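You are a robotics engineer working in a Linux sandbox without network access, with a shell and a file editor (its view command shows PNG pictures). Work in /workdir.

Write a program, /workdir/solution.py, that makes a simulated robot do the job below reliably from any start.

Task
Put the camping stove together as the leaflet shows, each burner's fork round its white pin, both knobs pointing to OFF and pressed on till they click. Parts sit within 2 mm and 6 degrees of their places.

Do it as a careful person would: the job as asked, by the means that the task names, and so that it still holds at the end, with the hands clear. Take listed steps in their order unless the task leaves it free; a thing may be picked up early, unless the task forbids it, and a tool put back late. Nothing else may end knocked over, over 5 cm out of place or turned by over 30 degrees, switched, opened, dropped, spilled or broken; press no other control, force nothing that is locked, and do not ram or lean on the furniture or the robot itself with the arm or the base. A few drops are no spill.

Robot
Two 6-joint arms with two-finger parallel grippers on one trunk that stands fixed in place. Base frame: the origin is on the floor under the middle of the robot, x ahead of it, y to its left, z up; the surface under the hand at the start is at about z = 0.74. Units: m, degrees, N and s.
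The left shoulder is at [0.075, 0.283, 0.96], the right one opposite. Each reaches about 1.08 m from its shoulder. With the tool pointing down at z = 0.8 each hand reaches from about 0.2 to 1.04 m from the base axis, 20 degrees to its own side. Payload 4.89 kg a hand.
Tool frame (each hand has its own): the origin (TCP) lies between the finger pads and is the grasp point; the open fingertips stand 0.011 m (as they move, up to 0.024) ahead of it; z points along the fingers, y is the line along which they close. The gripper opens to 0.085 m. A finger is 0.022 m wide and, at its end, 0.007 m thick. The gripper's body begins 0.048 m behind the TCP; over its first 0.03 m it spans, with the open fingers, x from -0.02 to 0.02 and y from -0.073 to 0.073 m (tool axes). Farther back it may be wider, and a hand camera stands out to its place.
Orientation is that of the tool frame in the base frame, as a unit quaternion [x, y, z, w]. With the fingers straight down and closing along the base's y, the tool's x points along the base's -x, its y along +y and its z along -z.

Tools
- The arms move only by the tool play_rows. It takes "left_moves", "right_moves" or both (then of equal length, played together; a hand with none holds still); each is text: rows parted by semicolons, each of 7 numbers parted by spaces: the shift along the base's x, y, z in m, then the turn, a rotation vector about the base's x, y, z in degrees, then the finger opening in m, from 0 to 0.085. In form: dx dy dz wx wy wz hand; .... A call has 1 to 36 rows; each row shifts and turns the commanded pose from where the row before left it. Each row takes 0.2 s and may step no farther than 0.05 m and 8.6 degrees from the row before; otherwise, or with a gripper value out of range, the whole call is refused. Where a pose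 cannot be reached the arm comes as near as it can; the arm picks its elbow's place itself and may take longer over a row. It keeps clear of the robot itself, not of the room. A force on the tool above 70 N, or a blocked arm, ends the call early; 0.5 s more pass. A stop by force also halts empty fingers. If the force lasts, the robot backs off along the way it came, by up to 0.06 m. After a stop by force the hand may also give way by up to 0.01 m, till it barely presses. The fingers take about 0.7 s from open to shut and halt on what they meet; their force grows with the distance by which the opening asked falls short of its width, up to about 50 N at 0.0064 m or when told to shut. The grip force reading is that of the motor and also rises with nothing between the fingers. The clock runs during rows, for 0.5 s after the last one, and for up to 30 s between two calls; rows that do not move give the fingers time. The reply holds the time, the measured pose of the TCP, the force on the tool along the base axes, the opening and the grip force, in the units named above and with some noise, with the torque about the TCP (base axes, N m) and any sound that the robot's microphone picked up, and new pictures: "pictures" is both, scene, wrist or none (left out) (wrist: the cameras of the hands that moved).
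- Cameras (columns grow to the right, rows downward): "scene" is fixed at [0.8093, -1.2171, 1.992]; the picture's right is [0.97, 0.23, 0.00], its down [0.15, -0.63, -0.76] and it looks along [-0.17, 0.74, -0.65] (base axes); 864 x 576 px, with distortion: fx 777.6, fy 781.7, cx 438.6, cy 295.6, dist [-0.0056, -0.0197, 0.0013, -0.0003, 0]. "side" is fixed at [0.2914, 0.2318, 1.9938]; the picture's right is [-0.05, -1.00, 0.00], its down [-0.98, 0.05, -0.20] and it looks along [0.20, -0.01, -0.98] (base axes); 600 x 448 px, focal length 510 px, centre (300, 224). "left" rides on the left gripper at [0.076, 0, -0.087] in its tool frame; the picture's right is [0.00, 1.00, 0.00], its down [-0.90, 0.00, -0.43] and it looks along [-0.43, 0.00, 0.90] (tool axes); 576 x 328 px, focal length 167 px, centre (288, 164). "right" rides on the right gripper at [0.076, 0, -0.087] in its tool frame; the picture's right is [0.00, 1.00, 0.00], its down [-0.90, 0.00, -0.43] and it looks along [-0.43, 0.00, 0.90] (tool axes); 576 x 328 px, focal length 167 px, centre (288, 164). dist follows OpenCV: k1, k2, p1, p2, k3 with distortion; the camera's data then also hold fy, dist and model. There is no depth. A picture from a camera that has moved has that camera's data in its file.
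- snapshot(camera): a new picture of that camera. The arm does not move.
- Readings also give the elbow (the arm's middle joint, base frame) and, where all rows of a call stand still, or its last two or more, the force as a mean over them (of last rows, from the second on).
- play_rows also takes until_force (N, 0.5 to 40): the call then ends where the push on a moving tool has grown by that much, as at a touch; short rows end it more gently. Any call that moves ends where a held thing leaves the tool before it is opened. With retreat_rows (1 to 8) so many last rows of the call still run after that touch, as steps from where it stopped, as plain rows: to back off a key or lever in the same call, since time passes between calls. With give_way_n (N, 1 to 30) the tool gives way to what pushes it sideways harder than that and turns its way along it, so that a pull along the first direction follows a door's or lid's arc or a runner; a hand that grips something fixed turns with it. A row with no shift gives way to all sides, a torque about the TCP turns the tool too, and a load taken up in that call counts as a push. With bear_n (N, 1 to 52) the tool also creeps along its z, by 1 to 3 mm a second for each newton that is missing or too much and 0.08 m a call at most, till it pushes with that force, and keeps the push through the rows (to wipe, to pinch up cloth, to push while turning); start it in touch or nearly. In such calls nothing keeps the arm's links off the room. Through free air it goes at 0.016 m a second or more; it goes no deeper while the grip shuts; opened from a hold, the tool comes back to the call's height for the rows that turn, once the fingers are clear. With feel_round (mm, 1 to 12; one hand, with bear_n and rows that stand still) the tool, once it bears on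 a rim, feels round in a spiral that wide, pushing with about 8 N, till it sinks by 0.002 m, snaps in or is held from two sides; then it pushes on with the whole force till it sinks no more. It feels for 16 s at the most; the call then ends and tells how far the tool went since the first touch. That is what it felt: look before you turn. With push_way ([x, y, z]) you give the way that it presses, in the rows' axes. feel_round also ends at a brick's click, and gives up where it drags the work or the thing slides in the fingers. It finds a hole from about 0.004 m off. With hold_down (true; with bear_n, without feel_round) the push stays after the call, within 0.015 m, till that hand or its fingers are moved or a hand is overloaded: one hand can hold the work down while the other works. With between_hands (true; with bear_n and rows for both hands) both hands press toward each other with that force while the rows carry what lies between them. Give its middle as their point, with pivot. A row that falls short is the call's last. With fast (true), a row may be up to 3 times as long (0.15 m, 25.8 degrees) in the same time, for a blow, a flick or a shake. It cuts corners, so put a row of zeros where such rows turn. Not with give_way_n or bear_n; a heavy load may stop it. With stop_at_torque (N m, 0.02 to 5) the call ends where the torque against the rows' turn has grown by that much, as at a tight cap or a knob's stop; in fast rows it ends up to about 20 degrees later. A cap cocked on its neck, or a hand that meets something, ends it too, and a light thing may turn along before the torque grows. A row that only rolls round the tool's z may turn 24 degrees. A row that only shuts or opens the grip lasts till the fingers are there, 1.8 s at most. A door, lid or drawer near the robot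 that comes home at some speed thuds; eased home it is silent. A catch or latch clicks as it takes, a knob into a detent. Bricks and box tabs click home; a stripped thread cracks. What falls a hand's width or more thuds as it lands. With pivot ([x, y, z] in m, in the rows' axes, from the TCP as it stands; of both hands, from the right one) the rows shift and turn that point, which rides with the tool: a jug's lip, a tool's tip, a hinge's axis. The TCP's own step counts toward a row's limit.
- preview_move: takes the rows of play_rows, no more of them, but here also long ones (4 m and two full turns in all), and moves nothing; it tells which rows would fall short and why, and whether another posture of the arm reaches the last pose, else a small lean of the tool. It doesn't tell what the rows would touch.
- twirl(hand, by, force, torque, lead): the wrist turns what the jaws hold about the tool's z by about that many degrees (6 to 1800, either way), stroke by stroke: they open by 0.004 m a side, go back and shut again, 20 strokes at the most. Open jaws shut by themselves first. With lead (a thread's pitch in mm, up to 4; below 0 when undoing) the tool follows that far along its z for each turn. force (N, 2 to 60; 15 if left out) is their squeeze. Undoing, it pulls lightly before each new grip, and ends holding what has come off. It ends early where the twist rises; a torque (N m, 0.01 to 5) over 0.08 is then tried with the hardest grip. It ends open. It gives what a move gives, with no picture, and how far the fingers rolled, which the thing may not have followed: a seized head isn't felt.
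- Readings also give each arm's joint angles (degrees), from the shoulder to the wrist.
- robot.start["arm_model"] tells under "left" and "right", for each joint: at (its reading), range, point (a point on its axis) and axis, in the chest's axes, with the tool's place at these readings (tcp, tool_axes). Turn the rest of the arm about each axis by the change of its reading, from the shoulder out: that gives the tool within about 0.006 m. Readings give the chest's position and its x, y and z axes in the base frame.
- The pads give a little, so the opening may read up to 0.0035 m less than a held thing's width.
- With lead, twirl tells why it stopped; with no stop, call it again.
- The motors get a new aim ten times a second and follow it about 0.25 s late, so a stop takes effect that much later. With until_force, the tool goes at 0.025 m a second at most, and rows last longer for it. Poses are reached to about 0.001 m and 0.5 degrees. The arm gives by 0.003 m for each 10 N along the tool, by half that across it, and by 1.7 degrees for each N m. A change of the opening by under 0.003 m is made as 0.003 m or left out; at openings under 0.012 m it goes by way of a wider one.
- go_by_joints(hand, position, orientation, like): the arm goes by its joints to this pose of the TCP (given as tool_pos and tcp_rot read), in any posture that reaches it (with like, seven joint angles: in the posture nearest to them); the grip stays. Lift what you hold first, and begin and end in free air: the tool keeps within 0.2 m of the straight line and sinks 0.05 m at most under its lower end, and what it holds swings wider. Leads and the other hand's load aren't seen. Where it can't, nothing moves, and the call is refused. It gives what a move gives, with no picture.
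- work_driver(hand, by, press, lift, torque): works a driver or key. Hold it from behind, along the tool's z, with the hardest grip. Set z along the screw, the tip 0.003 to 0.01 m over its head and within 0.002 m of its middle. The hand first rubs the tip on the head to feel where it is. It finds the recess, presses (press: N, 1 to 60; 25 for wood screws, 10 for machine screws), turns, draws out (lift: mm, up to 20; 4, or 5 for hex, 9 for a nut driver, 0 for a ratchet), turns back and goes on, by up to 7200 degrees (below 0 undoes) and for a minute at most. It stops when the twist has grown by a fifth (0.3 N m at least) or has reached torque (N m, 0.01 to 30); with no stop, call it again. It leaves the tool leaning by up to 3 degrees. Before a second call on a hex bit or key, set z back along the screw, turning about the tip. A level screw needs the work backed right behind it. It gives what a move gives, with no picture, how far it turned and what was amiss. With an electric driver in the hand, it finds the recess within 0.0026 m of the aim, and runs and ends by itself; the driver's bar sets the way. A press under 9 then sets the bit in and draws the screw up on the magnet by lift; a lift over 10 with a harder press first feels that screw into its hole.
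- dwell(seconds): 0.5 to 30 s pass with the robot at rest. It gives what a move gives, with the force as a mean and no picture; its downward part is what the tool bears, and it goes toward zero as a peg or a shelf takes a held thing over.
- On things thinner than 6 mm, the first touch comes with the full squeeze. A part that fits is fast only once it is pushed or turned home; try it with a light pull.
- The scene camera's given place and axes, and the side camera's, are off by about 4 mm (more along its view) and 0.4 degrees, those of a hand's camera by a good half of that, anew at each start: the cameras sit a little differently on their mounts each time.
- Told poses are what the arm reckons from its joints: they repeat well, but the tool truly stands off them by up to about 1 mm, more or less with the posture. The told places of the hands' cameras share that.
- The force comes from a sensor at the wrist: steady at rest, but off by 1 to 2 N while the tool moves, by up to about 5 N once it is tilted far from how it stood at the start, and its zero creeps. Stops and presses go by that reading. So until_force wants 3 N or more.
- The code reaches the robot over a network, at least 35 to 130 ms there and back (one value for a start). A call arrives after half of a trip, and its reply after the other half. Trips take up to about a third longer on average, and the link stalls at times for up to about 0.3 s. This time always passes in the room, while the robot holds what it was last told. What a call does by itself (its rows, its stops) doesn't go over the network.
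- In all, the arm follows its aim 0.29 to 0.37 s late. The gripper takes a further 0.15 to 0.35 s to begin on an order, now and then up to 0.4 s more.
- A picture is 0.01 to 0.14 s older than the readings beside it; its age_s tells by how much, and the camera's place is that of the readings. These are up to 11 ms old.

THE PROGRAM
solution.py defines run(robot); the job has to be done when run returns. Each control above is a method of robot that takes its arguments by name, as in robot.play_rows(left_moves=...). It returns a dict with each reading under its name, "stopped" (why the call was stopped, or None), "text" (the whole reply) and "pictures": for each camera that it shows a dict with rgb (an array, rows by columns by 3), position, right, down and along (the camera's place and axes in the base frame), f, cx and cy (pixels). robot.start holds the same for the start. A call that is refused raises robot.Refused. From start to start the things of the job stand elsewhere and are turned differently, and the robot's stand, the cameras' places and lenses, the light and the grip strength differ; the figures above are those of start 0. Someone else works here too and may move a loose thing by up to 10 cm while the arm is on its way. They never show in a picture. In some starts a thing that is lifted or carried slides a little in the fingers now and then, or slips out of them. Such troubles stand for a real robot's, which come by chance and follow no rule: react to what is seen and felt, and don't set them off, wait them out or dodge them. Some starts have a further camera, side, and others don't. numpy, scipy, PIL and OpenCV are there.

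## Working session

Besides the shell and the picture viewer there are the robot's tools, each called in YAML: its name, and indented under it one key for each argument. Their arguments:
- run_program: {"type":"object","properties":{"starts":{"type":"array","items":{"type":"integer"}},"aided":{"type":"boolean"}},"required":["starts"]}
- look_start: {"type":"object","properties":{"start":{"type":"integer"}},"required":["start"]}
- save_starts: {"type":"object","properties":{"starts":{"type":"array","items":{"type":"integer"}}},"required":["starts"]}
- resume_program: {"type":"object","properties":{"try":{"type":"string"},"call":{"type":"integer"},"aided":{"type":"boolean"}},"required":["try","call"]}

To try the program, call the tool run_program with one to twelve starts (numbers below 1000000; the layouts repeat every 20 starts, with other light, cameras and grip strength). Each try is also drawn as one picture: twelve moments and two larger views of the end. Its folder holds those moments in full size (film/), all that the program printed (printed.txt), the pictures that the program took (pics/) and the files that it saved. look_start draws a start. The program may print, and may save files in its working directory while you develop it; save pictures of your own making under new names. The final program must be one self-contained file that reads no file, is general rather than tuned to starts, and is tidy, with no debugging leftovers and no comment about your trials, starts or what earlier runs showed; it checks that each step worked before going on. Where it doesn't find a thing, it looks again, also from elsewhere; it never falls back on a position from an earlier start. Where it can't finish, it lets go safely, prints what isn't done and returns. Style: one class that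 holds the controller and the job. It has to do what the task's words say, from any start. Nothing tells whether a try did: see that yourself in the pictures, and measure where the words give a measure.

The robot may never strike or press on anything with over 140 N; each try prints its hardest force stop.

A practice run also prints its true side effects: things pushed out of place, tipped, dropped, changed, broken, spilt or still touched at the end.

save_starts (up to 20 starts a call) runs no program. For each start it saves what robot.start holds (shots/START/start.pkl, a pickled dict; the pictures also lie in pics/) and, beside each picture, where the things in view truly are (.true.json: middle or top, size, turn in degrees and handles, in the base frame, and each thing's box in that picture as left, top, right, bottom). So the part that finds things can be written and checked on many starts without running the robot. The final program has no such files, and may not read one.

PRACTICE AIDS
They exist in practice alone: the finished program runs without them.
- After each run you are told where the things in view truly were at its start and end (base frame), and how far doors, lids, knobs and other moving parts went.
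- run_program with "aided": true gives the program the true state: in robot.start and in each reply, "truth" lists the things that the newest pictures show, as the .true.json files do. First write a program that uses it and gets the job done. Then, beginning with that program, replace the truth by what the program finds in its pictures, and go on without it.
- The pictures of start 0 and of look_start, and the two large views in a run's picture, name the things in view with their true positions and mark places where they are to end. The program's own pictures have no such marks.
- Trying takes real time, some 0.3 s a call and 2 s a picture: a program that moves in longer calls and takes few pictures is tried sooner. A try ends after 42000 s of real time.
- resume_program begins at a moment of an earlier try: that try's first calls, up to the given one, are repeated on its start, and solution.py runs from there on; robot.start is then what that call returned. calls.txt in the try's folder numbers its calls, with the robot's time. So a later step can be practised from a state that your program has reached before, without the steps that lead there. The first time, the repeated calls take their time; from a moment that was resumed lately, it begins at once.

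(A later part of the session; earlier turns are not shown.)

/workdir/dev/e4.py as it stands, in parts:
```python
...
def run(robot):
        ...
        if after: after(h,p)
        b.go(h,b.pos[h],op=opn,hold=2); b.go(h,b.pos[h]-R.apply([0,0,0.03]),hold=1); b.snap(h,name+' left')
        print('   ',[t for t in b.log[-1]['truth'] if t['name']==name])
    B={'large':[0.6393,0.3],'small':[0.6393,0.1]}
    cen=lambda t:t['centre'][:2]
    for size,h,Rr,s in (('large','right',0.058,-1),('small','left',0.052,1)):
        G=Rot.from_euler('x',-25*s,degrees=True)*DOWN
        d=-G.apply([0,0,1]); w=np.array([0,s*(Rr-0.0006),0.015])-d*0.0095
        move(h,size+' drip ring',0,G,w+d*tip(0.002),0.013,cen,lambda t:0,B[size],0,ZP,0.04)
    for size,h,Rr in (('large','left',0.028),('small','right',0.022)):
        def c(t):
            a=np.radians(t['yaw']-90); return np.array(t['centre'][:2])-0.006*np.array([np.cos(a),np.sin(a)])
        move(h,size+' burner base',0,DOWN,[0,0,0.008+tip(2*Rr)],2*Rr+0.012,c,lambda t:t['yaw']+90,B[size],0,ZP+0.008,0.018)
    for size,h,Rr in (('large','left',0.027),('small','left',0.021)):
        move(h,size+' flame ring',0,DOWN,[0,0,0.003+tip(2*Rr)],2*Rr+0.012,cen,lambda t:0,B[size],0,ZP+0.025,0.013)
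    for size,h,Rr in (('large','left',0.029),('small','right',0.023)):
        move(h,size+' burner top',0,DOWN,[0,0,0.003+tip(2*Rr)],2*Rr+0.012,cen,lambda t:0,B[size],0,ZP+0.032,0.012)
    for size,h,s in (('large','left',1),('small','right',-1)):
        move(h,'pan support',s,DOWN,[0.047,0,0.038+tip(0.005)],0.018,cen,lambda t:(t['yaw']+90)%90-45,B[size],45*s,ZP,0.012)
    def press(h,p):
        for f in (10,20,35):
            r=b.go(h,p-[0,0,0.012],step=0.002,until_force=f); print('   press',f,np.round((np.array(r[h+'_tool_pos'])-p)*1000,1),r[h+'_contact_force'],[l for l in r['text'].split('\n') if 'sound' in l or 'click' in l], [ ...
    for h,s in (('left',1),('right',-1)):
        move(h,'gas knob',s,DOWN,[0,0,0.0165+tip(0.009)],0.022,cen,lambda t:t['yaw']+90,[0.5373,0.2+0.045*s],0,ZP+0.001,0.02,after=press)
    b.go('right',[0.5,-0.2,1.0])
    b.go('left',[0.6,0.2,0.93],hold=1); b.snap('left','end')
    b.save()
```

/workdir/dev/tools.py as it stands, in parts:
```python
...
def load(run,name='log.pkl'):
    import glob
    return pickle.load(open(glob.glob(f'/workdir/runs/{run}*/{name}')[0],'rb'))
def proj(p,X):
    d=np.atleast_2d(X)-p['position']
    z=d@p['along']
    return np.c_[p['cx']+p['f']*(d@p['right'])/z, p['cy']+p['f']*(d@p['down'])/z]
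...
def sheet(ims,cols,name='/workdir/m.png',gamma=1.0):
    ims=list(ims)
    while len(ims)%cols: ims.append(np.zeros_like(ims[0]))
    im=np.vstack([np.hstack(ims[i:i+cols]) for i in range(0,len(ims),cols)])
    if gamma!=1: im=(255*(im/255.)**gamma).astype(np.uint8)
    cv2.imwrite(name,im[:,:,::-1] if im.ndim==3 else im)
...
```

View /workdir/m.png

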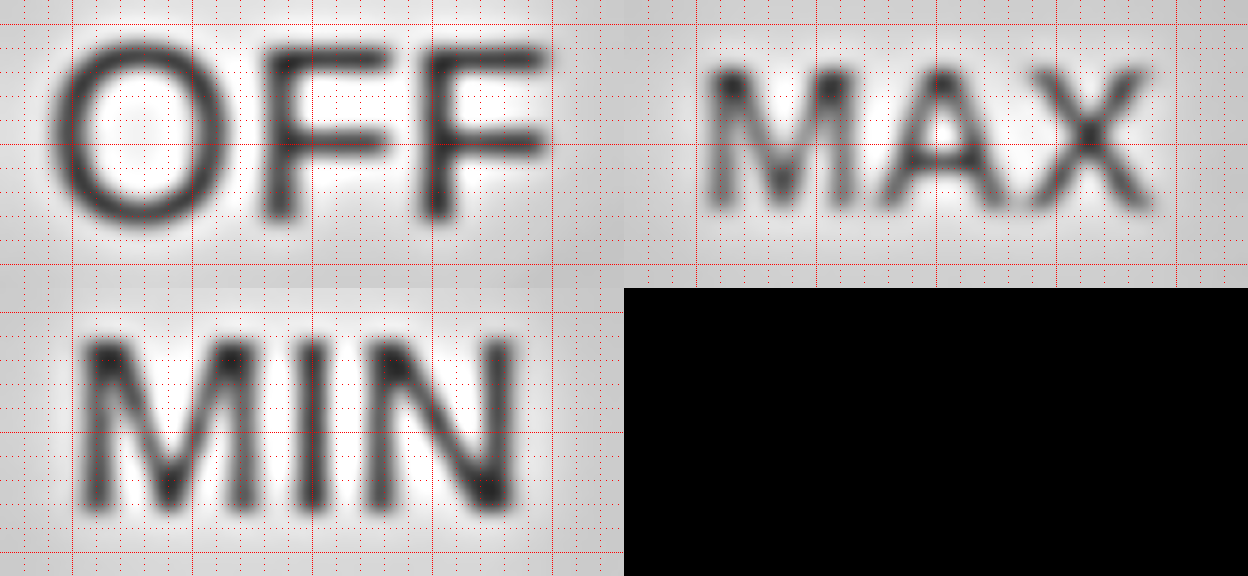

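View /workdir/m2.png

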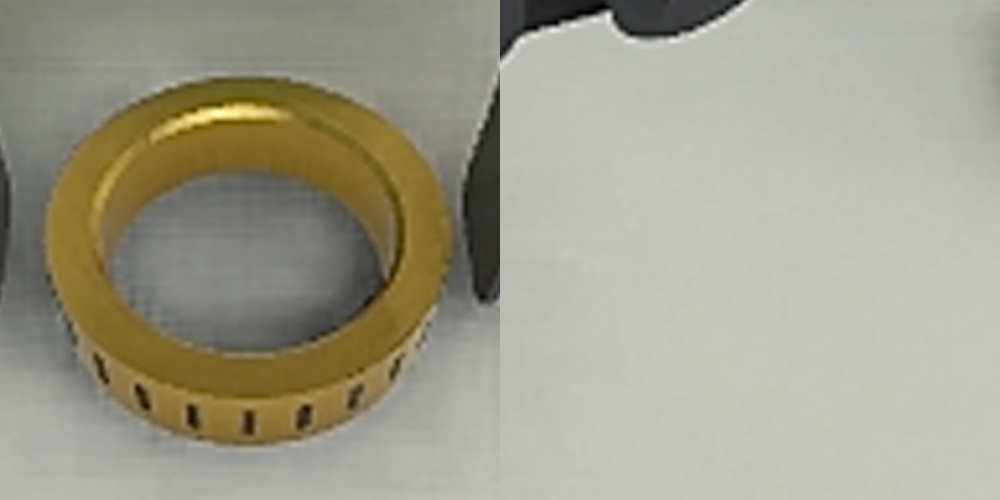

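```bash
cd /workdir; mkdir -p src; cat > src/a_shapes.py <<'EOF'
"""Assembles the camping stove: drip rings, burner bases, flame rings, tops, pan supports, knobs.

Everything is measured with the two hand cameras, by fitting edge models of the stove and
of its parts to the pictures. Poses are 4 x 4 matrices in metres; shapes are drawn in mm.
"""
import itertools
from types import SimpleNamespace

import cv2
import numpy as np
from scipy.optimize import least_squares
from scipy.spatial.transform import Rotation

MM = 0.001
DEG = np.pi / 180
HANDS = ("left", "right")
TABLE_Z = 0.74
PLATE_HEIGHT = 70 * MM


# ---------------------------------------------------------------- poses

def shift(x=0.0, y=0.0, z=0.0):
    pose = np.eye(4)
    pose[:3, 3] = x, y, z
    return pose


def turn(axis, degrees):
    pose = np.eye(4)
    pose[:3, :3] = Rotation.from_euler(axis, degrees, degrees=True).as_matrix()
    return pose


def nudge(step):
    """The pose, or the stack of poses, for a shift and a rotation vector."""
    step = np.asarray(step, float)
    pose = np.zeros(step.shape[:-1] + (4, 4))
    pose[..., :3, :3] = Rotation.from_rotvec(step[..., 3:]).as_matrix()
    pose[..., :3, 3] = step[..., :3]
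    pose[..., 3, 3] = 1
    return pose


def step_of(pose):
    return np.r_[pose[:3, 3], Rotation.from_matrix(pose[:3, :3]).as_rotvec()]


def spread(x, y, z, about_x, about_y, about_z):
    """Standard deviations of a pose, given in mm and degrees."""
    return np.array([x * MM, y * MM, z * MM, about_x * DEG, about_y * DEG, about_z * DEG])


def inverse(pose):
    return np.linalg.inv(pose)


def carry(pose, points):
    return np.asarray(points) @ np.swapaxes(pose[..., :3, :3], -1, -2) + (
        pose[:3, 3] if pose.ndim == 2 else pose[..., None, :3, 3])


def yaw_of(pose):
    return np.arctan2(pose[1, 0] - pose[0, 1], pose[0, 0] + pose[1, 1]) / DEG


def tilt_of(pose):
    return np.arccos(np.clip(pose[2, 2], -1, 1)) / DEG


def wrap(degrees, period=360):
    return (degrees + period / 2) % period - period / 2


def apart(a, b):
    return np.linalg.norm(a[:2, 3] - b[:2, 3])


# ---------------------------------------------------------------- shapes
# An edge sample is a row: point (3), tangent (3), style.

EDGE, STROKE = 0, 1


def circle(radius, z, x=0.0, y=0.0, style=EDGE, stretch=1.0):
    count = int(np.clip(2.4 * radius, 14, 90))
    angle = (np.arange(count) + 0.5) * 2 * np.pi / count
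    cos, sin, one = np.cos(angle), np.sin(angle), np.ones(count)
    return np.c_[x + stretch * radius * cos, y + radius * sin, z * one,
                 -stretch * sin, cos, 0 * one, style * one]


def line(start, end, style=EDGE, spacing=2.0):
    start, way = np.array(start, float), np.subtract(end, start)
    count = max(2, int(np.linalg.norm(way) / spacing))
    share = (np.arange(count)[:, None] + 0.5) / count
    return np.c_[start + share * way, np.tile(way / np.linalg.norm(way), (count, 1)),
                 np.full(count, style)]


def turned(edges, degrees):
    matrix = turn("z", degrees)[:3, :3].T
    return np.c_[edges[:, :3] @ matrix, edges[:, 3:6] @ matrix, edges[:, 6]]


def make_shape(edges, profile=None, boxes=(), keys=(), **facts):
    """A solid of revolution plus boxes, with its round edges and the edges that show its turn."""
    section = np.zeros((240, 320), np.uint8)
    if profile is not None:
        cv2.fillPoly(section, [np.round(np.array(profile) * 4).astype(np.int32)], 1)
    rows = np.vstack(list(edges) + list(keys))
    return SimpleNamespace(
        points=rows[:, :3] * MM, tangents=rows[:, 3:6], stroke=rows[:, 6] == STROKE,
        key=np.arange(len(rows)) >= sum(map(len, edges)), section=section.astype(bool),
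        boxes=np.array(boxes, float).reshape(-1, 3, 2) * MM, **facts)


def make_part(kind, radius, height, colour, skin, period, *drawing, **more):
    """skin: points on the upper faces that show the colour; period: turn that repeats the part."""
    return make_shape(*drawing, kind=kind, radius=radius * MM, height=height * MM, colour=colour,
                      skin=skin[:, :3] * MM, period=period, **more)


def drip_ring(r):
    return make_part(
        "drip ring", r, 15, "steel", circle(r - 12.5, 1), 0,
        [circle(r - 17.1, 0.6), circle(r - 7.2, 1.6), circle(r - 0.8, 15)],
        [(r - 16.6, 0), (r - 7.2, 0), (r - 0.6, 14.5), (r - 1.2, 14.5), (r - 7.6, 0.6),
         (r - 16.6, 0.6)])


def burner_base(r):
    fork = [line((r + 0.5, y, z), (r + 12, y, z), spacing=1.2)
            for y in (-7.5, -3.5, 3.5, 7.5) for z in (12, 17)]
    fork += [line((r + 12, y - 2, z), (r + 12, y + 2, z), spacing=1.2)
             for y in (-5.5, 5.5) for z in (12, 17)]
    disc = [circle(r, z) for z in (12, 17)]
    return make_part(
        "burner base", r, 23, "steel", np.vstack([circle(r - 3, 17), circle(r - 12, 23)]), 360,
        [rim[(rim[:, 0] < 0) | (abs(rim[:, 1]) > 8)] for rim in disc]
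        + [circle(r - 8.7, 22), circle(r - 8.5, 17.2), circle(7, 23)],
        [(0, 0), (9.5, 0), (9.5, 12), (r, 12), (r, 17), (r - 8.7, 17), (r - 8.7, 22),
         (r - 9.7, 23), (7, 23), (7, 15), (0, 15)],
        [[(r - 2, r + 12), (y - 2, y + 2), (12, 17)] for y in (-5.5, 5.5)], fork)


def flame_ring(r):
    return make_part(
        "flame ring", r, 13, "brass", circle(r - 3, 13), 0,
        [circle(r, 13), circle(r, 0), circle(r - 6.9, 12.2), circle(r - 6.9, 0.8)],
        [(r - 6, 0), (r, 0), (r, 13), (r - 6, 13), (r - 6.9, 12), (r - 6.9, 1)])


def burner_top(r):
    return make_part(
        "burner top", r, 14, "black", np.vstack([circle(r - 4, 14), circle(r / 3, 14)]), 0,
        [circle(r - 0.2, 12.8), circle(r - 0.2, 6)],
        [(0, 0), (r - 7.7, 0), (r - 7.7, 6), (r, 6), (r, 12.6), (r - 1.4, 14), (0, 14)])


def pan_support():
    arm = [line((34, y, z), (72.5 if z > 50 else 66, y, z), spacing=3)
           for y in (-2.5, 2.5) for z in (43, 53)]
    arm += [line((x, y, 17), (x, y, 42), spacing=4) for x in (67, 73) for y in (-2.5, 2.5)]
    arm += [line((34, -2.5, z), (34, 2.5, z)) for z in (43, 53)]
    boxes = []
    for reach, z in (((34, 73), (43, 53)), ((67, 73), (0, 43))):
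        for side in (reach, (-reach[1], -reach[0])):
            boxes += [[side, (-2.5, 2.5), z], [(-2.5, 2.5), side, z]]
    return make_part(
        "pan support", 73, 53, "black", circle(70, 13), 90,
        [circle(r, z) for r in (67.4, 72.3) for z in (10, 15)],
        [(67.5, 10), (72.25, 10), (72.25, 15), (67.5, 15)], boxes,
        [turned(np.vstack(arm), angle) for angle in (0, 90, 180, 270)])


def gas_knob():
    bar = [line((-11, y, 26), (11, y, 26), spacing=1.2) for y in (-4.3, 4.3)]
    bar += [line((x, -2.5, 26), (x, 2.5, 26), spacing=1.2) for x in (-12.7, 12.7)]
    bar += [line((2, y, 27.1), (11, y, 27.1), spacing=1.2) for y in (-1.2, 1.2)]
    return make_part(
        "gas knob", 15, 27, "red", circle(11, 15), 360,
        [circle(15, 0.6), circle(12.8, 15)],
        [(0, 0), (15, 0), (15, 1), (13.6, 4), (12.8, 15), (0, 15)],
        [[(-12.5, 12.5), (-4.2, 4.2), (15, 26.3)]], bar)


def burner_mount(r):
    """Plinth, tube and white pin of one burner; its edges are part of the stove's."""
    return make_shape(
        [circle(17, 20), circle(10.15, 18.5), circle(r, 1.7)],
        [(0, 0), (r, 0), (r, 2), (r - 2, 4), (17, 4), (17, 20), (11.65, 20), (10.15, 18.5),
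         (10.15, 4), (0, 4)],
        [[(2 - r, 7 - r), (-2.5, 2.5), (0, 33.5)]])


def lettering():
    """Strokes of OFF, MAX and MIN round a spindle."""
    words = [
        ((24.2, -0.35), [[(-1.3, -3), (-1.3, 3.55), (3.2, 3.55)], [(-0.6, 0.05), (3.1, 0.05)],
                         [(5.2, -3), (5.2, 3.55), (9.6, 3.55)], [(5.9, 0.05), (9.6, 0.05)]]),
        ((-0.65, 29.6), [[(-8.9, -2.7), (-8.9, 1.5)], [(-3.9, -2.7), (-3.9, 1.5)],
                         [(-2, -2.7), (0.3, 3.1), (2.5, -2.7)],
                         [(4.2, 3.1), (8.6, -2.7)], [(8.5, 3.1), (4.2, -2.7)]]),
        ((-0.75, -30.45), [[(-8.95, -3.3), (-8.95, 1.5)], [(-2.85, -3.3), (-2.85, 1.5)],
                           [(-8.3, 3.5), (-5.9, -2.9), (-3.5, 3.5)], [(0.05, -3.3), (0.05, 3.7)],
                           [(2.85, -3.3), (2.85, 1.5)], [(7.8, -1.5), (7.8, 3.7)],
                           [(3.2, 3.4), (7.5, -3)]])]
    strokes = [circle(3.0, 0, 24.55, 6.75, STROKE, 1.1)]
    for (x, y), paths in words:
        for path in paths:
            ends = [(x + up, y - right, 0) for right, up in path]
            strokes += [line(a, b, STROKE, 1.5) for a, b in zip(ends, ends[1:])]
    return np.vstack(strokes)


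# The stove's frame lies on its plate, midway between the burners: x to the back, y to the left.
BURNER_Y = {"large": 100, "small": -100}
SPINDLE_X, SPINDLE_Y = -102, 45
STOVE_BODY = np.array([(-130, 102), (-200, 200)]) * MM
MOUNTS = {"large": burner_mount(40), "small": burner_mount(34)}


def stove_shape():
    corners = [(-125, -195, 0), (-125, 195, 0), (85, 195, 0), (85, -195, 0)]
    edges = [line(a, b, spacing=8) for a, b in zip(corners, corners[1:] + corners[:1])]
    for size, y in BURNER_Y.items():
        mount = MOUNTS[size]
        edges.append(np.c_[mount.points / MM + (0, y, 0), mount.tangents, mount.stroke])
        for dx, dy in itertools.product((-49.5, 49.5), repeat=2):
            edges += [circle(7.1, 7, dx, y + dy), circle(3.85, 5.5, dx, y + dy)]
        edges.append(lettering() + (SPINDLE_X, np.sign(y) * SPINDLE_Y, 0, 0, 0, 0, 0))
    return make_shape(edges, period=360)


STOVE = stove_shape()
SUPPORT, KNOB = pan_support(), gas_knob()
# The leaflet's steps: name, shape, and the seat in the stove's frame.
STEPS = [
    (f"{size} {shape.kind}", shape, shift(0, BURNER_Y[size] * MM, z * MM) @ turn("z", yaw))
    for shapes, z, yaw in (((drip_ring(58), drip_ring(52)), 0, 0),
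                           ((burner_base(28), burner_base(22)), 8, 180),
                           ((flame_ring(27), flame_ring(21)), 25, 0),
                           ((burner_top(29), burner_top(23)), 32, 0),
                           ((SUPPORT, SUPPORT), 0, 45))
    for size, shape in zip(BURNER_Y, shapes)
] + [(f"{side} gas knob", KNOB, shift(SPINDLE_X * MM, sign * SPINDLE_Y * MM, 1 * MM))
     for side, sign in (("left", 1), ("right", -1))]


def inside(shape, points):
    ring = np.minimum(np.hypot(points[..., 0], points[..., 1]) * 4 / MM + 0.5, 319).astype(int)
    level = np.clip(points[..., 2] * 4 / MM + 0.5, -1, 239)
    solid = shape.section[level.astype(int), ring] & (level >= 0)
    for box in shape.boxes:
        solid |= ((points > box[:, 0]) & (points < box[:, 1])).all(-1)
    return solid


# ---------------------------------------------------------------- the hand

POINT_DOWN = turn("y", 180)


def tip_length(opening):
    """How far the fingertips stand ahead of the TCP."""
    return np.sqrt(0.05715 ** 2 - (opening / 2 - 0.005) ** 2) - 0.0326


def hand_solids(opening):
    """Convex pieces of fingers, body and camera: eight corners each, in the tool frame."""
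    half, tip = opening / 2 / MM, tip_length(opening) / MM
    knuckle = 62 + 0.15 * half
    slabs = [((-20, 20, -42, 42, -70), (-20, 20, -25, 25, -50)),
             ((-56, 38, -38, 38, -190), (-56, 38, -38, 38, -78)),
             ((38, 98, -22, 22, -120), (66, 94, -22, 22, -80))]
    pieces = [[(x, y, z) for x0, x1, y0, y1, z in slab for x in (x0, x1) for y in (y0, y1)]
              for slab in slabs]
    finger = [((11, half, half + 7.5, tip), (11, half, half + 11, tip - 7)),
              ((11, half, half + 11, tip - 7), (12, half, half + 12, tip - 36)),
              ((14, half, half + 14, tip - 36), (19, half, half + 31, tip - 48)),
              ((19, half, half + 31, tip - 48), (19, 5, knuckle, -57 - 0.3 * half))]
    for side in (-1, 1):
        pieces += [[(x, side * y, z) for width, y0, y1, z in slab
                    for x in (-width, width) for y in (y0, y1)] for slab in finger]
    return np.array(pieces, float) * MM

EOF
cat > src/b_vision.py <<'EOF'

# ---------------------------------------------------------------- seeing

def make_view(picture, tool, opening, fix):
    """A hand camera's picture, ready for measuring; fix corrects the camera's told pose."""
    axes = np.c_[picture["right"], picture["down"], picture["along"]]
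    told = shift(*picture["position"])
    told[:3, :3] = Rotation.from_matrix(axes).as_matrix()
    rgb = picture["rgb"].astype(np.float32)
    image = cv2.GaussianBlur(rgb / max(np.percentile(rgb, 70), 20), (0, 0), 0.6)
    view = SimpleNamespace(
        image=image, field=edge_field(image), told=told, camera=told @ fix, tool=tool,
        focal=picture["f"], centre=np.array([picture["cx"], picture["cy"]]) - 0.5)
    blocked = np.zeros(image.shape[:2], np.uint8)
    for piece in hand_solids(opening)[[0, *range(3, 11)]]:
        outline = np.round(project(view, carry(tool, piece))).astype(np.int32)
        cv2.fillConvexPoly(blocked, cv2.convexHull(outline), 1)
    blocked[[0, -1]] = blocked[:, [0, -1]] = 1
    view.clear = cv2.distanceTransform(1 - blocked, cv2.DIST_L2, 3)
    return view


def edge_field(image, floor=0.014):
    """Edge strength from 0 to 1, with the doubled angle of the edge's normal."""
    dx = cv2.Sobel(image, cv2.CV_32F, 1, 0, scale=1 / 8)
    dy = cv2.Sobel(image, cv2.CV_32F, 0, 1, scale=1 / 8)
    xx, yy, xy = ((a * b).mean(2) for a, b in ((dx, dx), (dy, dy), (dx, dy)))
    power = xx + yy + floor ** 2
    return np.dstack([(xx - yy) / power, 2 * xy / power])


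def project(view, points):
    local = (points - view.camera[:3, 3]) @ view.camera[:3, :3]
    return view.centre + view.focal * local[..., :2] / np.maximum(local[..., 2:], 0.005)


def sample(image, pixels):
    flat = np.clip(pixels, -9, 9999).reshape(-1, 2).astype(np.float32)
    rows = np.resize(flat, (len(flat) // 1024 + 1, 1024, 2)) if len(flat) else flat[None]
    if not len(flat):
        return np.zeros(pixels.shape[:-1] + image.shape[2:])
    values = cv2.remap(image, rows, None, cv2.INTER_LINEAR)
    return values.reshape(-1, *image.shape[2:])[:len(flat)].reshape(
        pixels.shape[:-1] + image.shape[2:])


def outline(view, pose, points, tangents):
    """Pixels of edge samples and the edges' normals in the picture."""
    pixels = project(view, carry(pose, points))
    along = project(view, carry(pose, points + 0.1 * MM * tangents)) - pixels
    along /= np.linalg.norm(along, axis=-1, keepdims=True) + 1e-12
    return pixels, along[..., ::-1] * (1, -1)


def in_sight(view, points, bodies, margin=1.5):
    """Which points are in the picture, not behind the fingers and not behind the bodies."""
    seen = sample(view.clear, project(view, points)) > margin
    lengths = np.r_[np.arange(1.2, 12, 0.6), np.arange(12, 90, 1.5)] * MM
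    for shape, pose in bodies:
        start = carry(inverse(pose), points)
        ray = carry(inverse(pose), view.camera[:3, 3]) - start
        ray /= np.linalg.norm(ray, axis=1, keepdims=True)
        near = np.flatnonzero(seen & (np.linalg.norm(np.cross(start, ray), axis=1) < 0.1))
        rays = start[near, None] + lengths[:, None] * ray[near, None]
        seen[near] = ~inside(shape, rays).any(1)
    return seen


def agreement(field, pixels, normals):
    doubled = np.stack([normals[..., 0] ** 2 - normals[..., 1] ** 2,
                        2 * normals[..., 0] * normals[..., 1]], -1)
    return (sample(field, pixels) * doubled).sum(-1)


def search(view, shape, pose, grid, frame=None, chosen=None, covers=(), keep=1):
    """The poses on a grid of steps (axis: values, about frame) that agree best with the edges."""
    frame = pose if frame is None else frame
    if chosen is None:
        chosen = in_sight(view, carry(pose, shape.points), [(shape, pose), *covers])
    index = np.flatnonzero(chosen)
    if not len(index):
        return [pose]
    index = index[np.linspace(0, len(index) - 1, min(len(index), 320)).astype(int)]
    steps = np.array(list(itertools.product(*(grid.get(axis, [0.0]) for axis in range(6)))))
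    poses = frame @ nudge(steps) @ inverse(frame) @ pose
    field = view.field * (view.clear[..., None] > 1.5)
    scores = np.concatenate([
        agreement(field, *outline(view, poses[i:i + 500], shape.points[index],
                                  shape.tangents[index])).mean(1)
        for i in range(0, len(poses), 500)])
    cells = np.array(np.unravel_index(np.arange(len(steps)),
                                      [len(grid.get(axis, [0])) for axis in range(6)])).T
    best = []
    for _ in range(keep):
        top = scores.argmax()
        best.append(poses[top])
        scores[abs(cells - cells[top]).max(1) <= 1] = -1
    return best


def find_edges(view, pixels, normals, stroke, reach):
    """Offset along each normal to the edge or stroke that is there, and its strength."""
    offsets = np.arange(-reach - 1.75, reach + 1.76, 0.25)
    profile = sample(view.image, pixels[:, None] + offsets[:, None] * normals[:, None])
    grey = profile.mean(2)
    contrast = np.where(stroke[:, None], (grey[:, 12:] + grey[:, :-12]) / 2 - grey[:, 6:-6],
                        np.sqrt(((profile[:, 9:-3] - profile[:, 3:-9]) ** 2).mean(2)))
    before, here, after = contrast[:, :-2], contrast[:, 1:-1], contrast[:, 2:]
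    offsets = offsets[7:-7]
    merit = here * ((here >= before) & (here > after)) * np.exp(-0.7 * (offsets / reach) ** 2)
    pick = np.arange(len(pixels)), merit.argmax(1)
    bend = np.minimum(before[pick] - 2 * here[pick] + after[pick], -1e-9)
    fraction = np.clip(0.5 * (before[pick] - after[pick]) / bend, -0.5, 0.5)
    strength = np.where(merit[pick] > 0, here[pick], 0)
    return offsets[pick[1]] + 0.25 * fraction, strength ** 2 / (strength ** 2 + 0.035 ** 2)


def fit(view, shape, pose, doubt, frame=None, covers=(), prior=None, reaches=(3, 2, 1.5, 1.5)):
    """Draws a pose onto the picture's edges; doubt is the spread of the prior pose, about frame.

    Returns the pose, the share of its edges that were found (match), how many of them were in
    sight, and the weight matrix of the measurement.
    """
    frame = pose if frame is None else frame
    prior = pose if prior is None else prior
    hold = inverse(frame) @ prior
    step = step_of(inverse(frame) @ pose @ inverse(hold))
    result = SimpleNamespace(pose=pose, match=0.0, count=0, share=0.0, weight=np.zeros((6, 6)))
    for round_, reach in enumerate(reaches):
        if round_ in (0, 2):
            seen = in_sight(view, carry(pose, shape.points), [(shape, pose), *covers])
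            if seen.sum() < 12:
                return result
            points, tangents = shape.points[seen], shape.tangents[seen]
        pixels, normals = outline(view, pose, points, tangents)
        offsets, strength = find_edges(view, pixels, normals, shape.stroke[seen], reach)
        moved = frame @ nudge(step + 1e-5 * np.eye(6)) @ hold
        slope = ((project(view, carry(moved, points)) - pixels) * normals).sum(2).T / 1e-5
        change = np.zeros(6)
        for scale in (reach / 2, reach / 3, reach / 4, reach / 4):
            weights = strength / (1 + ((offsets - slope @ change) / scale) ** 2) / 0.8 ** 2
            weight = slope.T @ (weights[:, None] * slope)
            change = np.linalg.solve(weight + np.diag(doubt ** -2.0),
                                     slope.T @ (weights * offsets) - step / doubt ** 2)
        step = step + change
        pose = frame @ nudge(step) @ hold
    support = np.maximum(agreement(view.field, *outline(view, pose, points, tangents)), 0)
    support = np.where(shape.stroke[seen], strength, support)
    match = np.mean(support * np.exp(-0.5 * ((offsets - slope @ change) / 0.7) ** 2))
    return SimpleNamespace(pose=pose, match=match, count=seen.sum(), share=seen.mean(),
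                           weight=weight)


def sweep(view, shape, height, foot_z, yaws=(0,), cell=2 * MM, count=4, area=None):
    """Upright poses with the foot at foot_z whose edges near the given height show best."""
    eye = view.camera[:3, 3]
    span = min(2.0 * (eye[2] - foot_z), 0.7)
    xs, ys = (np.arange(low, high, cell) for low, high in (
        area if area is not None else [(eye[0] - span, eye[0] + span),
                                       (eye[1] - span, eye[1] + span)]))
    plane = np.dstack([*np.meshgrid(xs, ys), np.full((len(ys), len(xs)), foot_z + height)])
    pixels = project(view, plane)
    field = edge_field(sample(view.image, pixels)) * (sample(view.clear, pixels) > 2)[..., None]
    field = cv2.GaussianBlur(field, (0, 0), 0.7)
    flat = (abs(shape.points[:, 2] - height) < 7.5 * MM) & ~shape.stroke
    half = int(np.hypot(*shape.points[flat, :2].T).max() / cell) + 2
    found = []
    for yaw in yaws:
        pose = turn("z", yaw)
        cells = np.round(carry(pose, shape.points[flat])[:, :2] / cell).astype(int) + half
        angle = 2 * np.arctan2(*carry(pose, shape.tangents[flat])[:, 1::-1].T)
        score = 0
        for channel, wave in enumerate((-np.cos(angle), -np.sin(angle))):
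            kernel = np.zeros((2 * half + 1, 2 * half + 1), np.float32)
            np.add.at(kernel, (cells[:, 1], cells[:, 0]), wave / flat.sum())
            score = score + cv2.filter2D(field[..., channel].astype(np.float32), -1, kernel,
                                         borderType=cv2.BORDER_CONSTANT)
        for _ in range(count):
            row, column = np.unravel_index(score.argmax(), score.shape)
            found.append((score[row, column], shift(xs[column], ys[row], foot_z) @ pose))
            cv2.circle(score, (int(column), int(row)), int(0.015 / cell), -1.0, -1)
    return sorted(found, key=lambda entry: -entry[0])[:count]

EOF
cat > dev/vt.py <<'EOF'
import sys,glob,pickle,time,json
sys.path.insert(0,'/workdir/dev')
from tools import load,sheet
exec(''.join(open(f).read() for f in sorted(glob.glob('/workdir/src/[ab]_*.py'))))
np.set_printoptions(precision=2,suppress=True,linewidth=170)
def toolpose(pos,q):
    T=shift(*pos); T[:3,:3]=Rotation.from_quat(q).as_matrix(); return T
def V(p,fix=np.eye(4)):
    v=make_view(p,toolpose(p['tool_pos'],p['tcp_rot']),p['opening'],fix); v.rgb=p['rgb']; return v
def draw(v,items,around=None,r=None,size=400,covers=()):
    if around is None: s=r or 2; M=np.array([[s,0,(s-1)/2],[0,s,(s-1)/2]],float); sz=(int(576*s),int(328*s))
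    else:
        uv=project(v,np.array(around)); z=(np.array(around)-v.camera[:3,3])@v.camera[:3,2]
        s=size/2/(r*v.focal/max(z,0.02)); M=np.array([[s,0,size/2-s*uv[0]],[0,s,size/2-s*uv[1]]]); sz=(size,size)
    im=cv2.warpAffine(np.clip(255*(np.clip(v.image,0,9)/1.35)**0.8,0,255).astype(np.uint8),M,sz,flags=cv2.INTER_CUBIC)
    m=cv2.warpAffine((v.clear<1).astype(np.uint8),M,sz)
    im[cv2.morphologyEx(m,cv2.MORPH_GRADIENT,np.ones((2,2)))>0]=(0,120,255)
    cols=[(0,255,0),(255,0,255),(0,255,255),(255,255,0)]
    for i,(sh,pose) in enumerate(items):
        P=carry(pose,sh.points); seen=in_sight(v,P,[(sh,pose),*covers])
        for q in project(v,P[seen])*s+M[:,2]:
            cv2.circle(im,(int(q[0]*16),int(q[1]*16)),13,cols[i%4],-1,cv2.LINE_AA,4)
    return np.ascontiguousarray(im[::-1,::-1])
def mounts(S): return [(MOUNTS[k],S@shift(0,y*MM,0)) for k,y in BURNER_Y.items()]
def show(d): return np.r_[d[:3]/MM,d[3:]/DEG]
EOF
cat > dev/t1.py <<'EOF'
exec(open('/workdir/dev/vt.py').read())
L=[p for p in load('003') if p['tag'] in('stove','spindle')]+[p for p in load('002') if p['tag']=='stove']
c=np.load('dev/c0.npy'); fix=nudge(np.r_[c[:3]*MM,c[3:]*DEG])
S=shift(0.6393,0.2,0.8093); ims=[]
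for i,p in enumerate(L):
    v=V(p,fix); t=time.time()
    f=fit(v,STOVE,S,spread(5,5,5,2,2,2),covers=mounts(S))
    print(i,show(step_of(inverse(S)@f.pose)),round(f.match,2),f.count,round(time.time()-t,2))
    if i in (5,20,28,29): ims.append(draw(v,[(STOVE,f.pose)],r=1.5,covers=mounts(S)))
sheet(ims,2)
EOF
python3 dev/t1.py
```

```text
0 [-0.06 -0.29 -0.11 -0.09 -0.06 -0.08] 0.65 442 0.02
1 [-0.07 -0.12 -0.3   0.16 -0.   -0.12] 0.64 336 0.01
2 [-0.11 -0.04  0.06 -0.14  0.15 -0.03] 0.71 438 0.02
3 [-0.06  0.06  0.23 -0.27 -0.24 -0.01] 0.67 577 0.02
4 [-0.08  0.14 -0.   -0.17  0.09 -0.08] 0.66 531 0.02
5 [-0.09 -0.14 -0.15 -0.07  0.15 -0.07] 0.72 677 0.03
6 [-0.11 -0.09 -0.05  0.   -0.05 -0.11] 0.61 357 0.01
7 [-0.23  0.08 -0.25 -0.1   0.1  -0.11] 0.66 327 0.01
8 [ 0.04 -0.04  0.13 -0.23 -0.07 -0.01] 0.51 631 0.03
9 [-0.29 -0.3  -0.33 -0.13  0.07 -0.04] 0.71 747 0.02
10 [-0.04  0.2  -0.04  0.01  0.02 -0.09] 0.63 473 0.01
11 [-0.13  0.05 -0.04  0.06  0.02 -0.1 ] 0.66 569 0.02
12 [-0.18  0.26 -0.13 -0.02  0.16 -0.05] 0.65 538 0.02
13 [-0.03  0.22 -0.73 -0.2  -0.09 -0.02] 0.69 317 0.01
14 [-0.29  0.18 -0.41 -0.19  0.1  -0.05] 0.75 446 0.01
15 [-0.05 -0.11  0.11 -0.04  0.09 -0.1 ] 0.69 689 0.02
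16 [-0.07  0.09  0.17  0.06 -0.04 -0.06] 0.59 371 0.02
17 [-0.42  0.28 -0.15  0.02  0.16  0.03] 0.5 611 0.03
18 [-0.32  0.04 -0.39 -0.14 -0.05  0.07] 0.64 335 0.01
19 [-0.14  0.05 -0.08 -0.04  0.08 -0.05] 0.66 776 0.02
20 [-0.18  0.24 -0.03 -0.03  0.12 -0.06] 0.74 610 0.02
21 [ 0.14  0.15 -0.43  0.01  0.2  -0.07] 0.63 584 0.02
22 [-0.11  0.42 -0.18  0.02  0.13 -0.02] 0.74 372 0.01
23 [ 0.13  0.12 -0.2  -0.06  0.21 -0.04] 0.74 422 0.01
24 [-0.22 -0.34 -0.28 -0.11  0.12 -0.04] 0.75 368 0.01
25 [-0.14 -0.01 -0.57 -0.09  0.12  0.  ] 0.78 408 0.01
26 [-0.49 -0.15  0.24  0.05 -0.04 -0.01] 0.64 602 0.02
27 [ 0.04 -0.16 -0.13 -0.1   0.2  -0.11] 0.69 651 0.02
28 [-0.34 -0.06  0.02 -0.04 -0.06 -0.01] 0.64 504 0.02
29 [-0.13  0.03 -0.24 -0.04  0.13 -0.09] 0.74 685 0.02
30 [-0.35 -0.42  0.   -0.1  -0.11 -0.17] 0.63 591 0.02
31 [-0.16  0.03 -0.02 -0.    0.14 -0.08] 0.66 661 0.02
```

View /workdir/m.png

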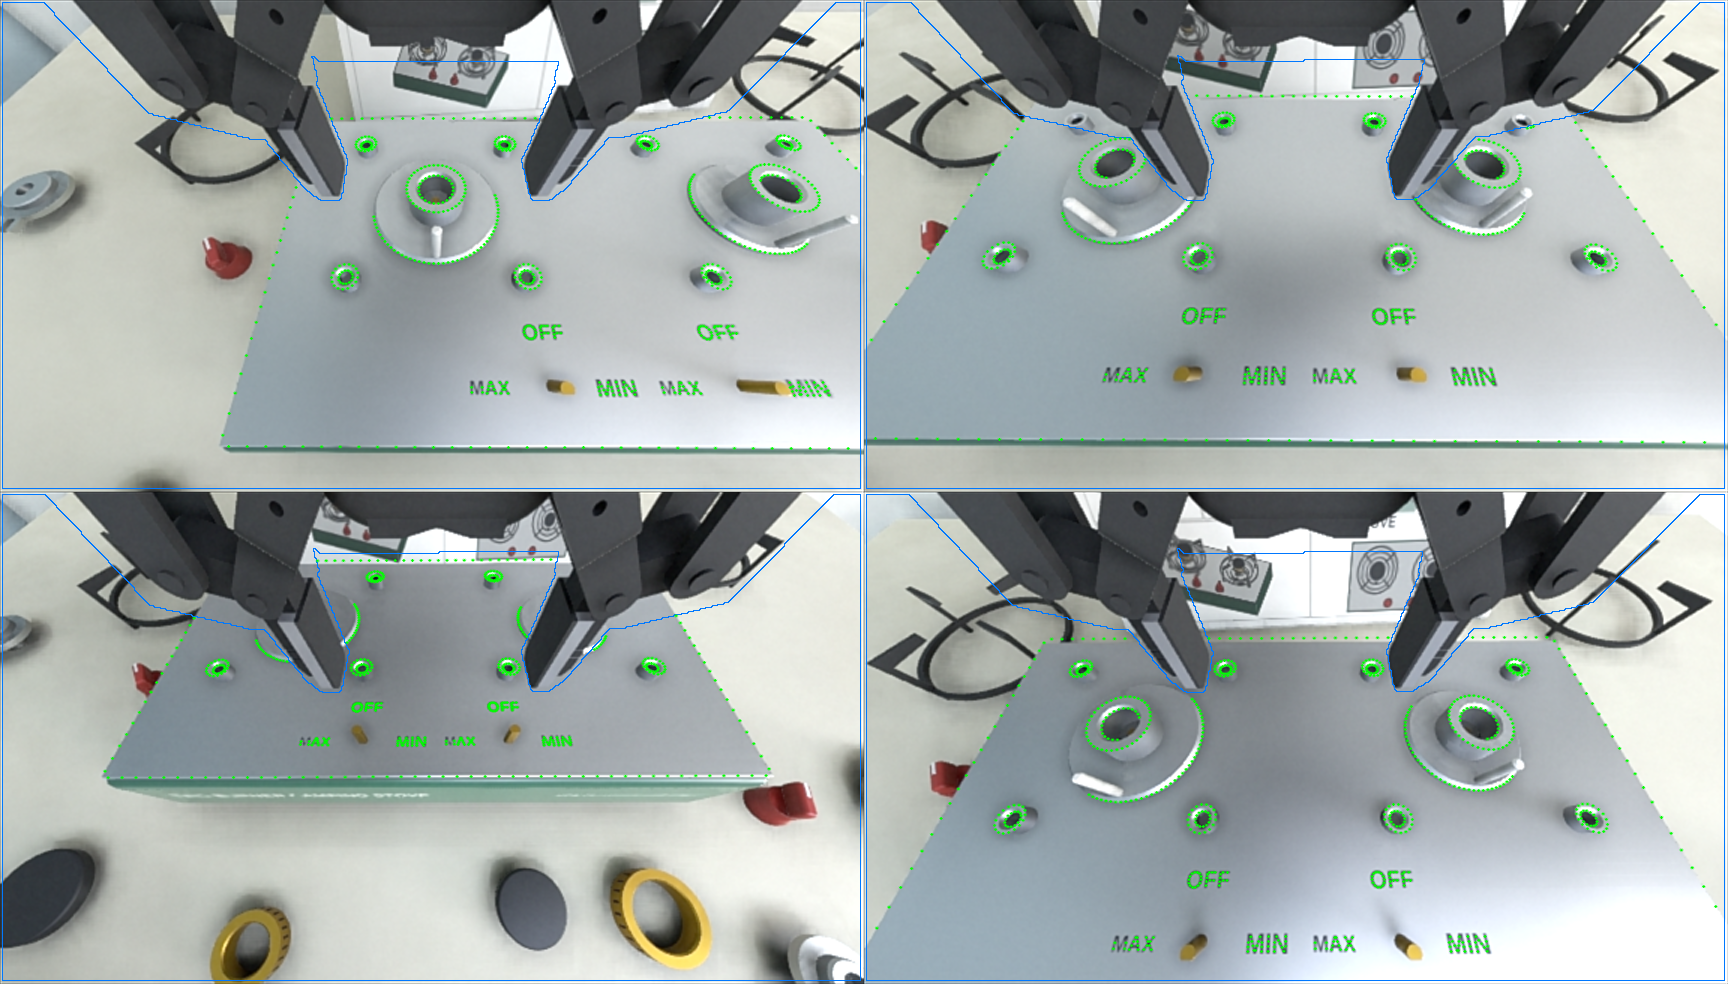

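```bash
cd /workdir; cat > dev/t2.py <<'EOF'
exec(open('/workdir/dev/vt.py').read())
L=[p for p in load('003') if p['tag'] in('stove','spindle')]+[p for p in load('002') if p['tag']=='stove']
c=np.load('dev/c0.npy'); fix=nudge(np.r_[c[:3]*MM,c[3:]*DEG])
S=shift(0.6393,0.2,0.8093)
out={k:[] for k in range(4)}
cs=[(-125,-195,0),(-125,195,0),(82,195,0),(82,-195,0)]
for p in L:
    v=V(p,fix); f=fit(v,STOVE,S,spread(5,5,5,2,2,2),covers=mounts(S))
    for k in range(4):
        e=line(cs[k],cs[(k+1)%4],spacing=5); P=e[:,:3]*MM; n3=np.cross([0,0,1],e[:,3:6])
        s=in_sight(v,carry(f.pose,P),mounts(S),5)
        if s.sum()<10: continue
        px,n=outline(v,f.pose,P[s],e[s,3:6]); o,st=find_edges(v,px,n,np.zeros(s.sum(),bool),4)
        k1=((project(v,carry(f.pose,P[s]+MM*n3[s]))-px)*n).sum(1)
        out[k].append(round(float(np.median(o/k1)),1))
for k in out: print(k,out[k])
for i in range(20):
    s=pickle.load(open(f'shots/{i}/start.pkl','rb'))
    tr=[t for f in glob.glob(f'shots/{i}/pics/*.true.json') for t in json.load(open(f))['things'] if t['name']=='camping stove'][0]['centre']
    row=[]
    for h in HANDS:
        t=time.time()
        v=make_view(s['pictures'][h],toolpose(s[h+'_tool_pos'],s[h+'_tcp_rot']),s[h+'_opening'],np.eye(4))
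        F=sweep(v,STOVE,0.003,0.81,range(-180,180,3),cell=0.003,count=1,area=[(0.2,1.0),(-0.5,0.7)])
        sc,P=F[0]; row+=[round(float(sc),3),((P[:2,3]-tr[:2]-[0.013,0])*1000).round(),round(yaw_of(P)),round(time.time()-t,1)]
    print(i,*row)
EOF
python3 dev/t2.py
```

```text
0 [-0.2, -0.4, -0.1, -0.4, 0.0, -0.1, -0.3, -0.2, -0.1, -0.2, -0.1, -0.3, 0.1, -0.2, -0.2, -0.1, 0.1, 1.4, 1.4, -0.0, -0.1, 0.4, 0.7, 0.4]
1 [0.5, 0.1, 0.5, 0.4, 0.4, 0.3, 0.4, 0.2, 1.3, 0.1, 12.6, 0.1, 0.1, 0.5, 0.0, 0.0, 0.7, -0.0, 0.4, -0.1]
2 [-1.1, -1.0, -0.8, -1.3, -0.9, 1.6, -1.2, -1.1, -1.0, -0.5, -1.1, -1.1, -0.9, -1.0, -0.7, -1.1, -1.3, -1.0, -1.1, -0.4, -0.2, -0.6, -0.0, 0.9, -0.8, -1.0, -2.1, -0.8, -1.9, -0.9, -2.1, -1.0]
3 [0.7, -2.0, 0.1, 0.4, 1.3, 0.6, 0.4, 0.5, 0.1, 0.3, 0.3, 0.7, 0.1, 0.5, 0.2, -0.0, -0.0, 0.2, 0.0, 0.3]
0 0.465 [ 1. -1.] 0 1.2 0.36 [-2. -4.] 0 1.2
1 0.361 [-1. -3.] 0 1.3 0.171 [ -61. -408.] 120 1.2
2 0.394 [ 2. -1.] 0 1.6 0.346 [-4. -4.] 0 1.5
3 0.397 [5. 4.] 0 1.5 0.259 [-7. -5.] -180 1.9
4 0.397 [0. 3.] 0 1.5 0.35 [-6. -9.] 0 1.2
5 0.42 [-2. -3.] 0 1.2 0.356 [-5. -6.] 0 1.2
6 0.342 [ 2. -5.] 0 1.2 0.304 [-1.  1.] 0 1.2
7 0.385 [0. 0.] 0 1.2 0.242 [-6. -6.] 0 1.2
8 0.384 [3. 4.] -180 1.4 0.227 [   3. -404.] -51 1.1
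9 0.377 [-1.  0.] 0 1.2 0.394 [-1. -6.] 0 1.1
10 0.345 [-5. -4.] 0 1.1 0.366 [ -5. -10.] 0 1.2
11 0.342 [-5.  3.] 0 1.2 0.307 [ 1. -6.] 0 1.4
12 0.382 [7. 6.] 0 1.5 0.329 [4. 0.] 0 1.4
13 0.414 [-1.  3.] 0 1.6 0.157 [  14. -201.] -177 1.7
14 0.365 [-5. -4.] 0 1.4 0.298 [-5. -1.] 0 1.3
15 0.415 [4. 4.] 0 1.2 0.218 [-5. -8.] 0 1.2
16 0.335 [ 5. -2.] -180 1.2 0.214 [-1. -8.] 0 1.2
17 0.322 [-5. -5.] 0 1.2 0.207 [ -92. -386.] 81 1.4
18 0.426 [-4. -1.] 0 1.2 0.224 [-1. -7.] 0 1.2
19 0.344 [-2. -2.] 0 1.1 0.283 [-5. -2.] 0 1.1
```

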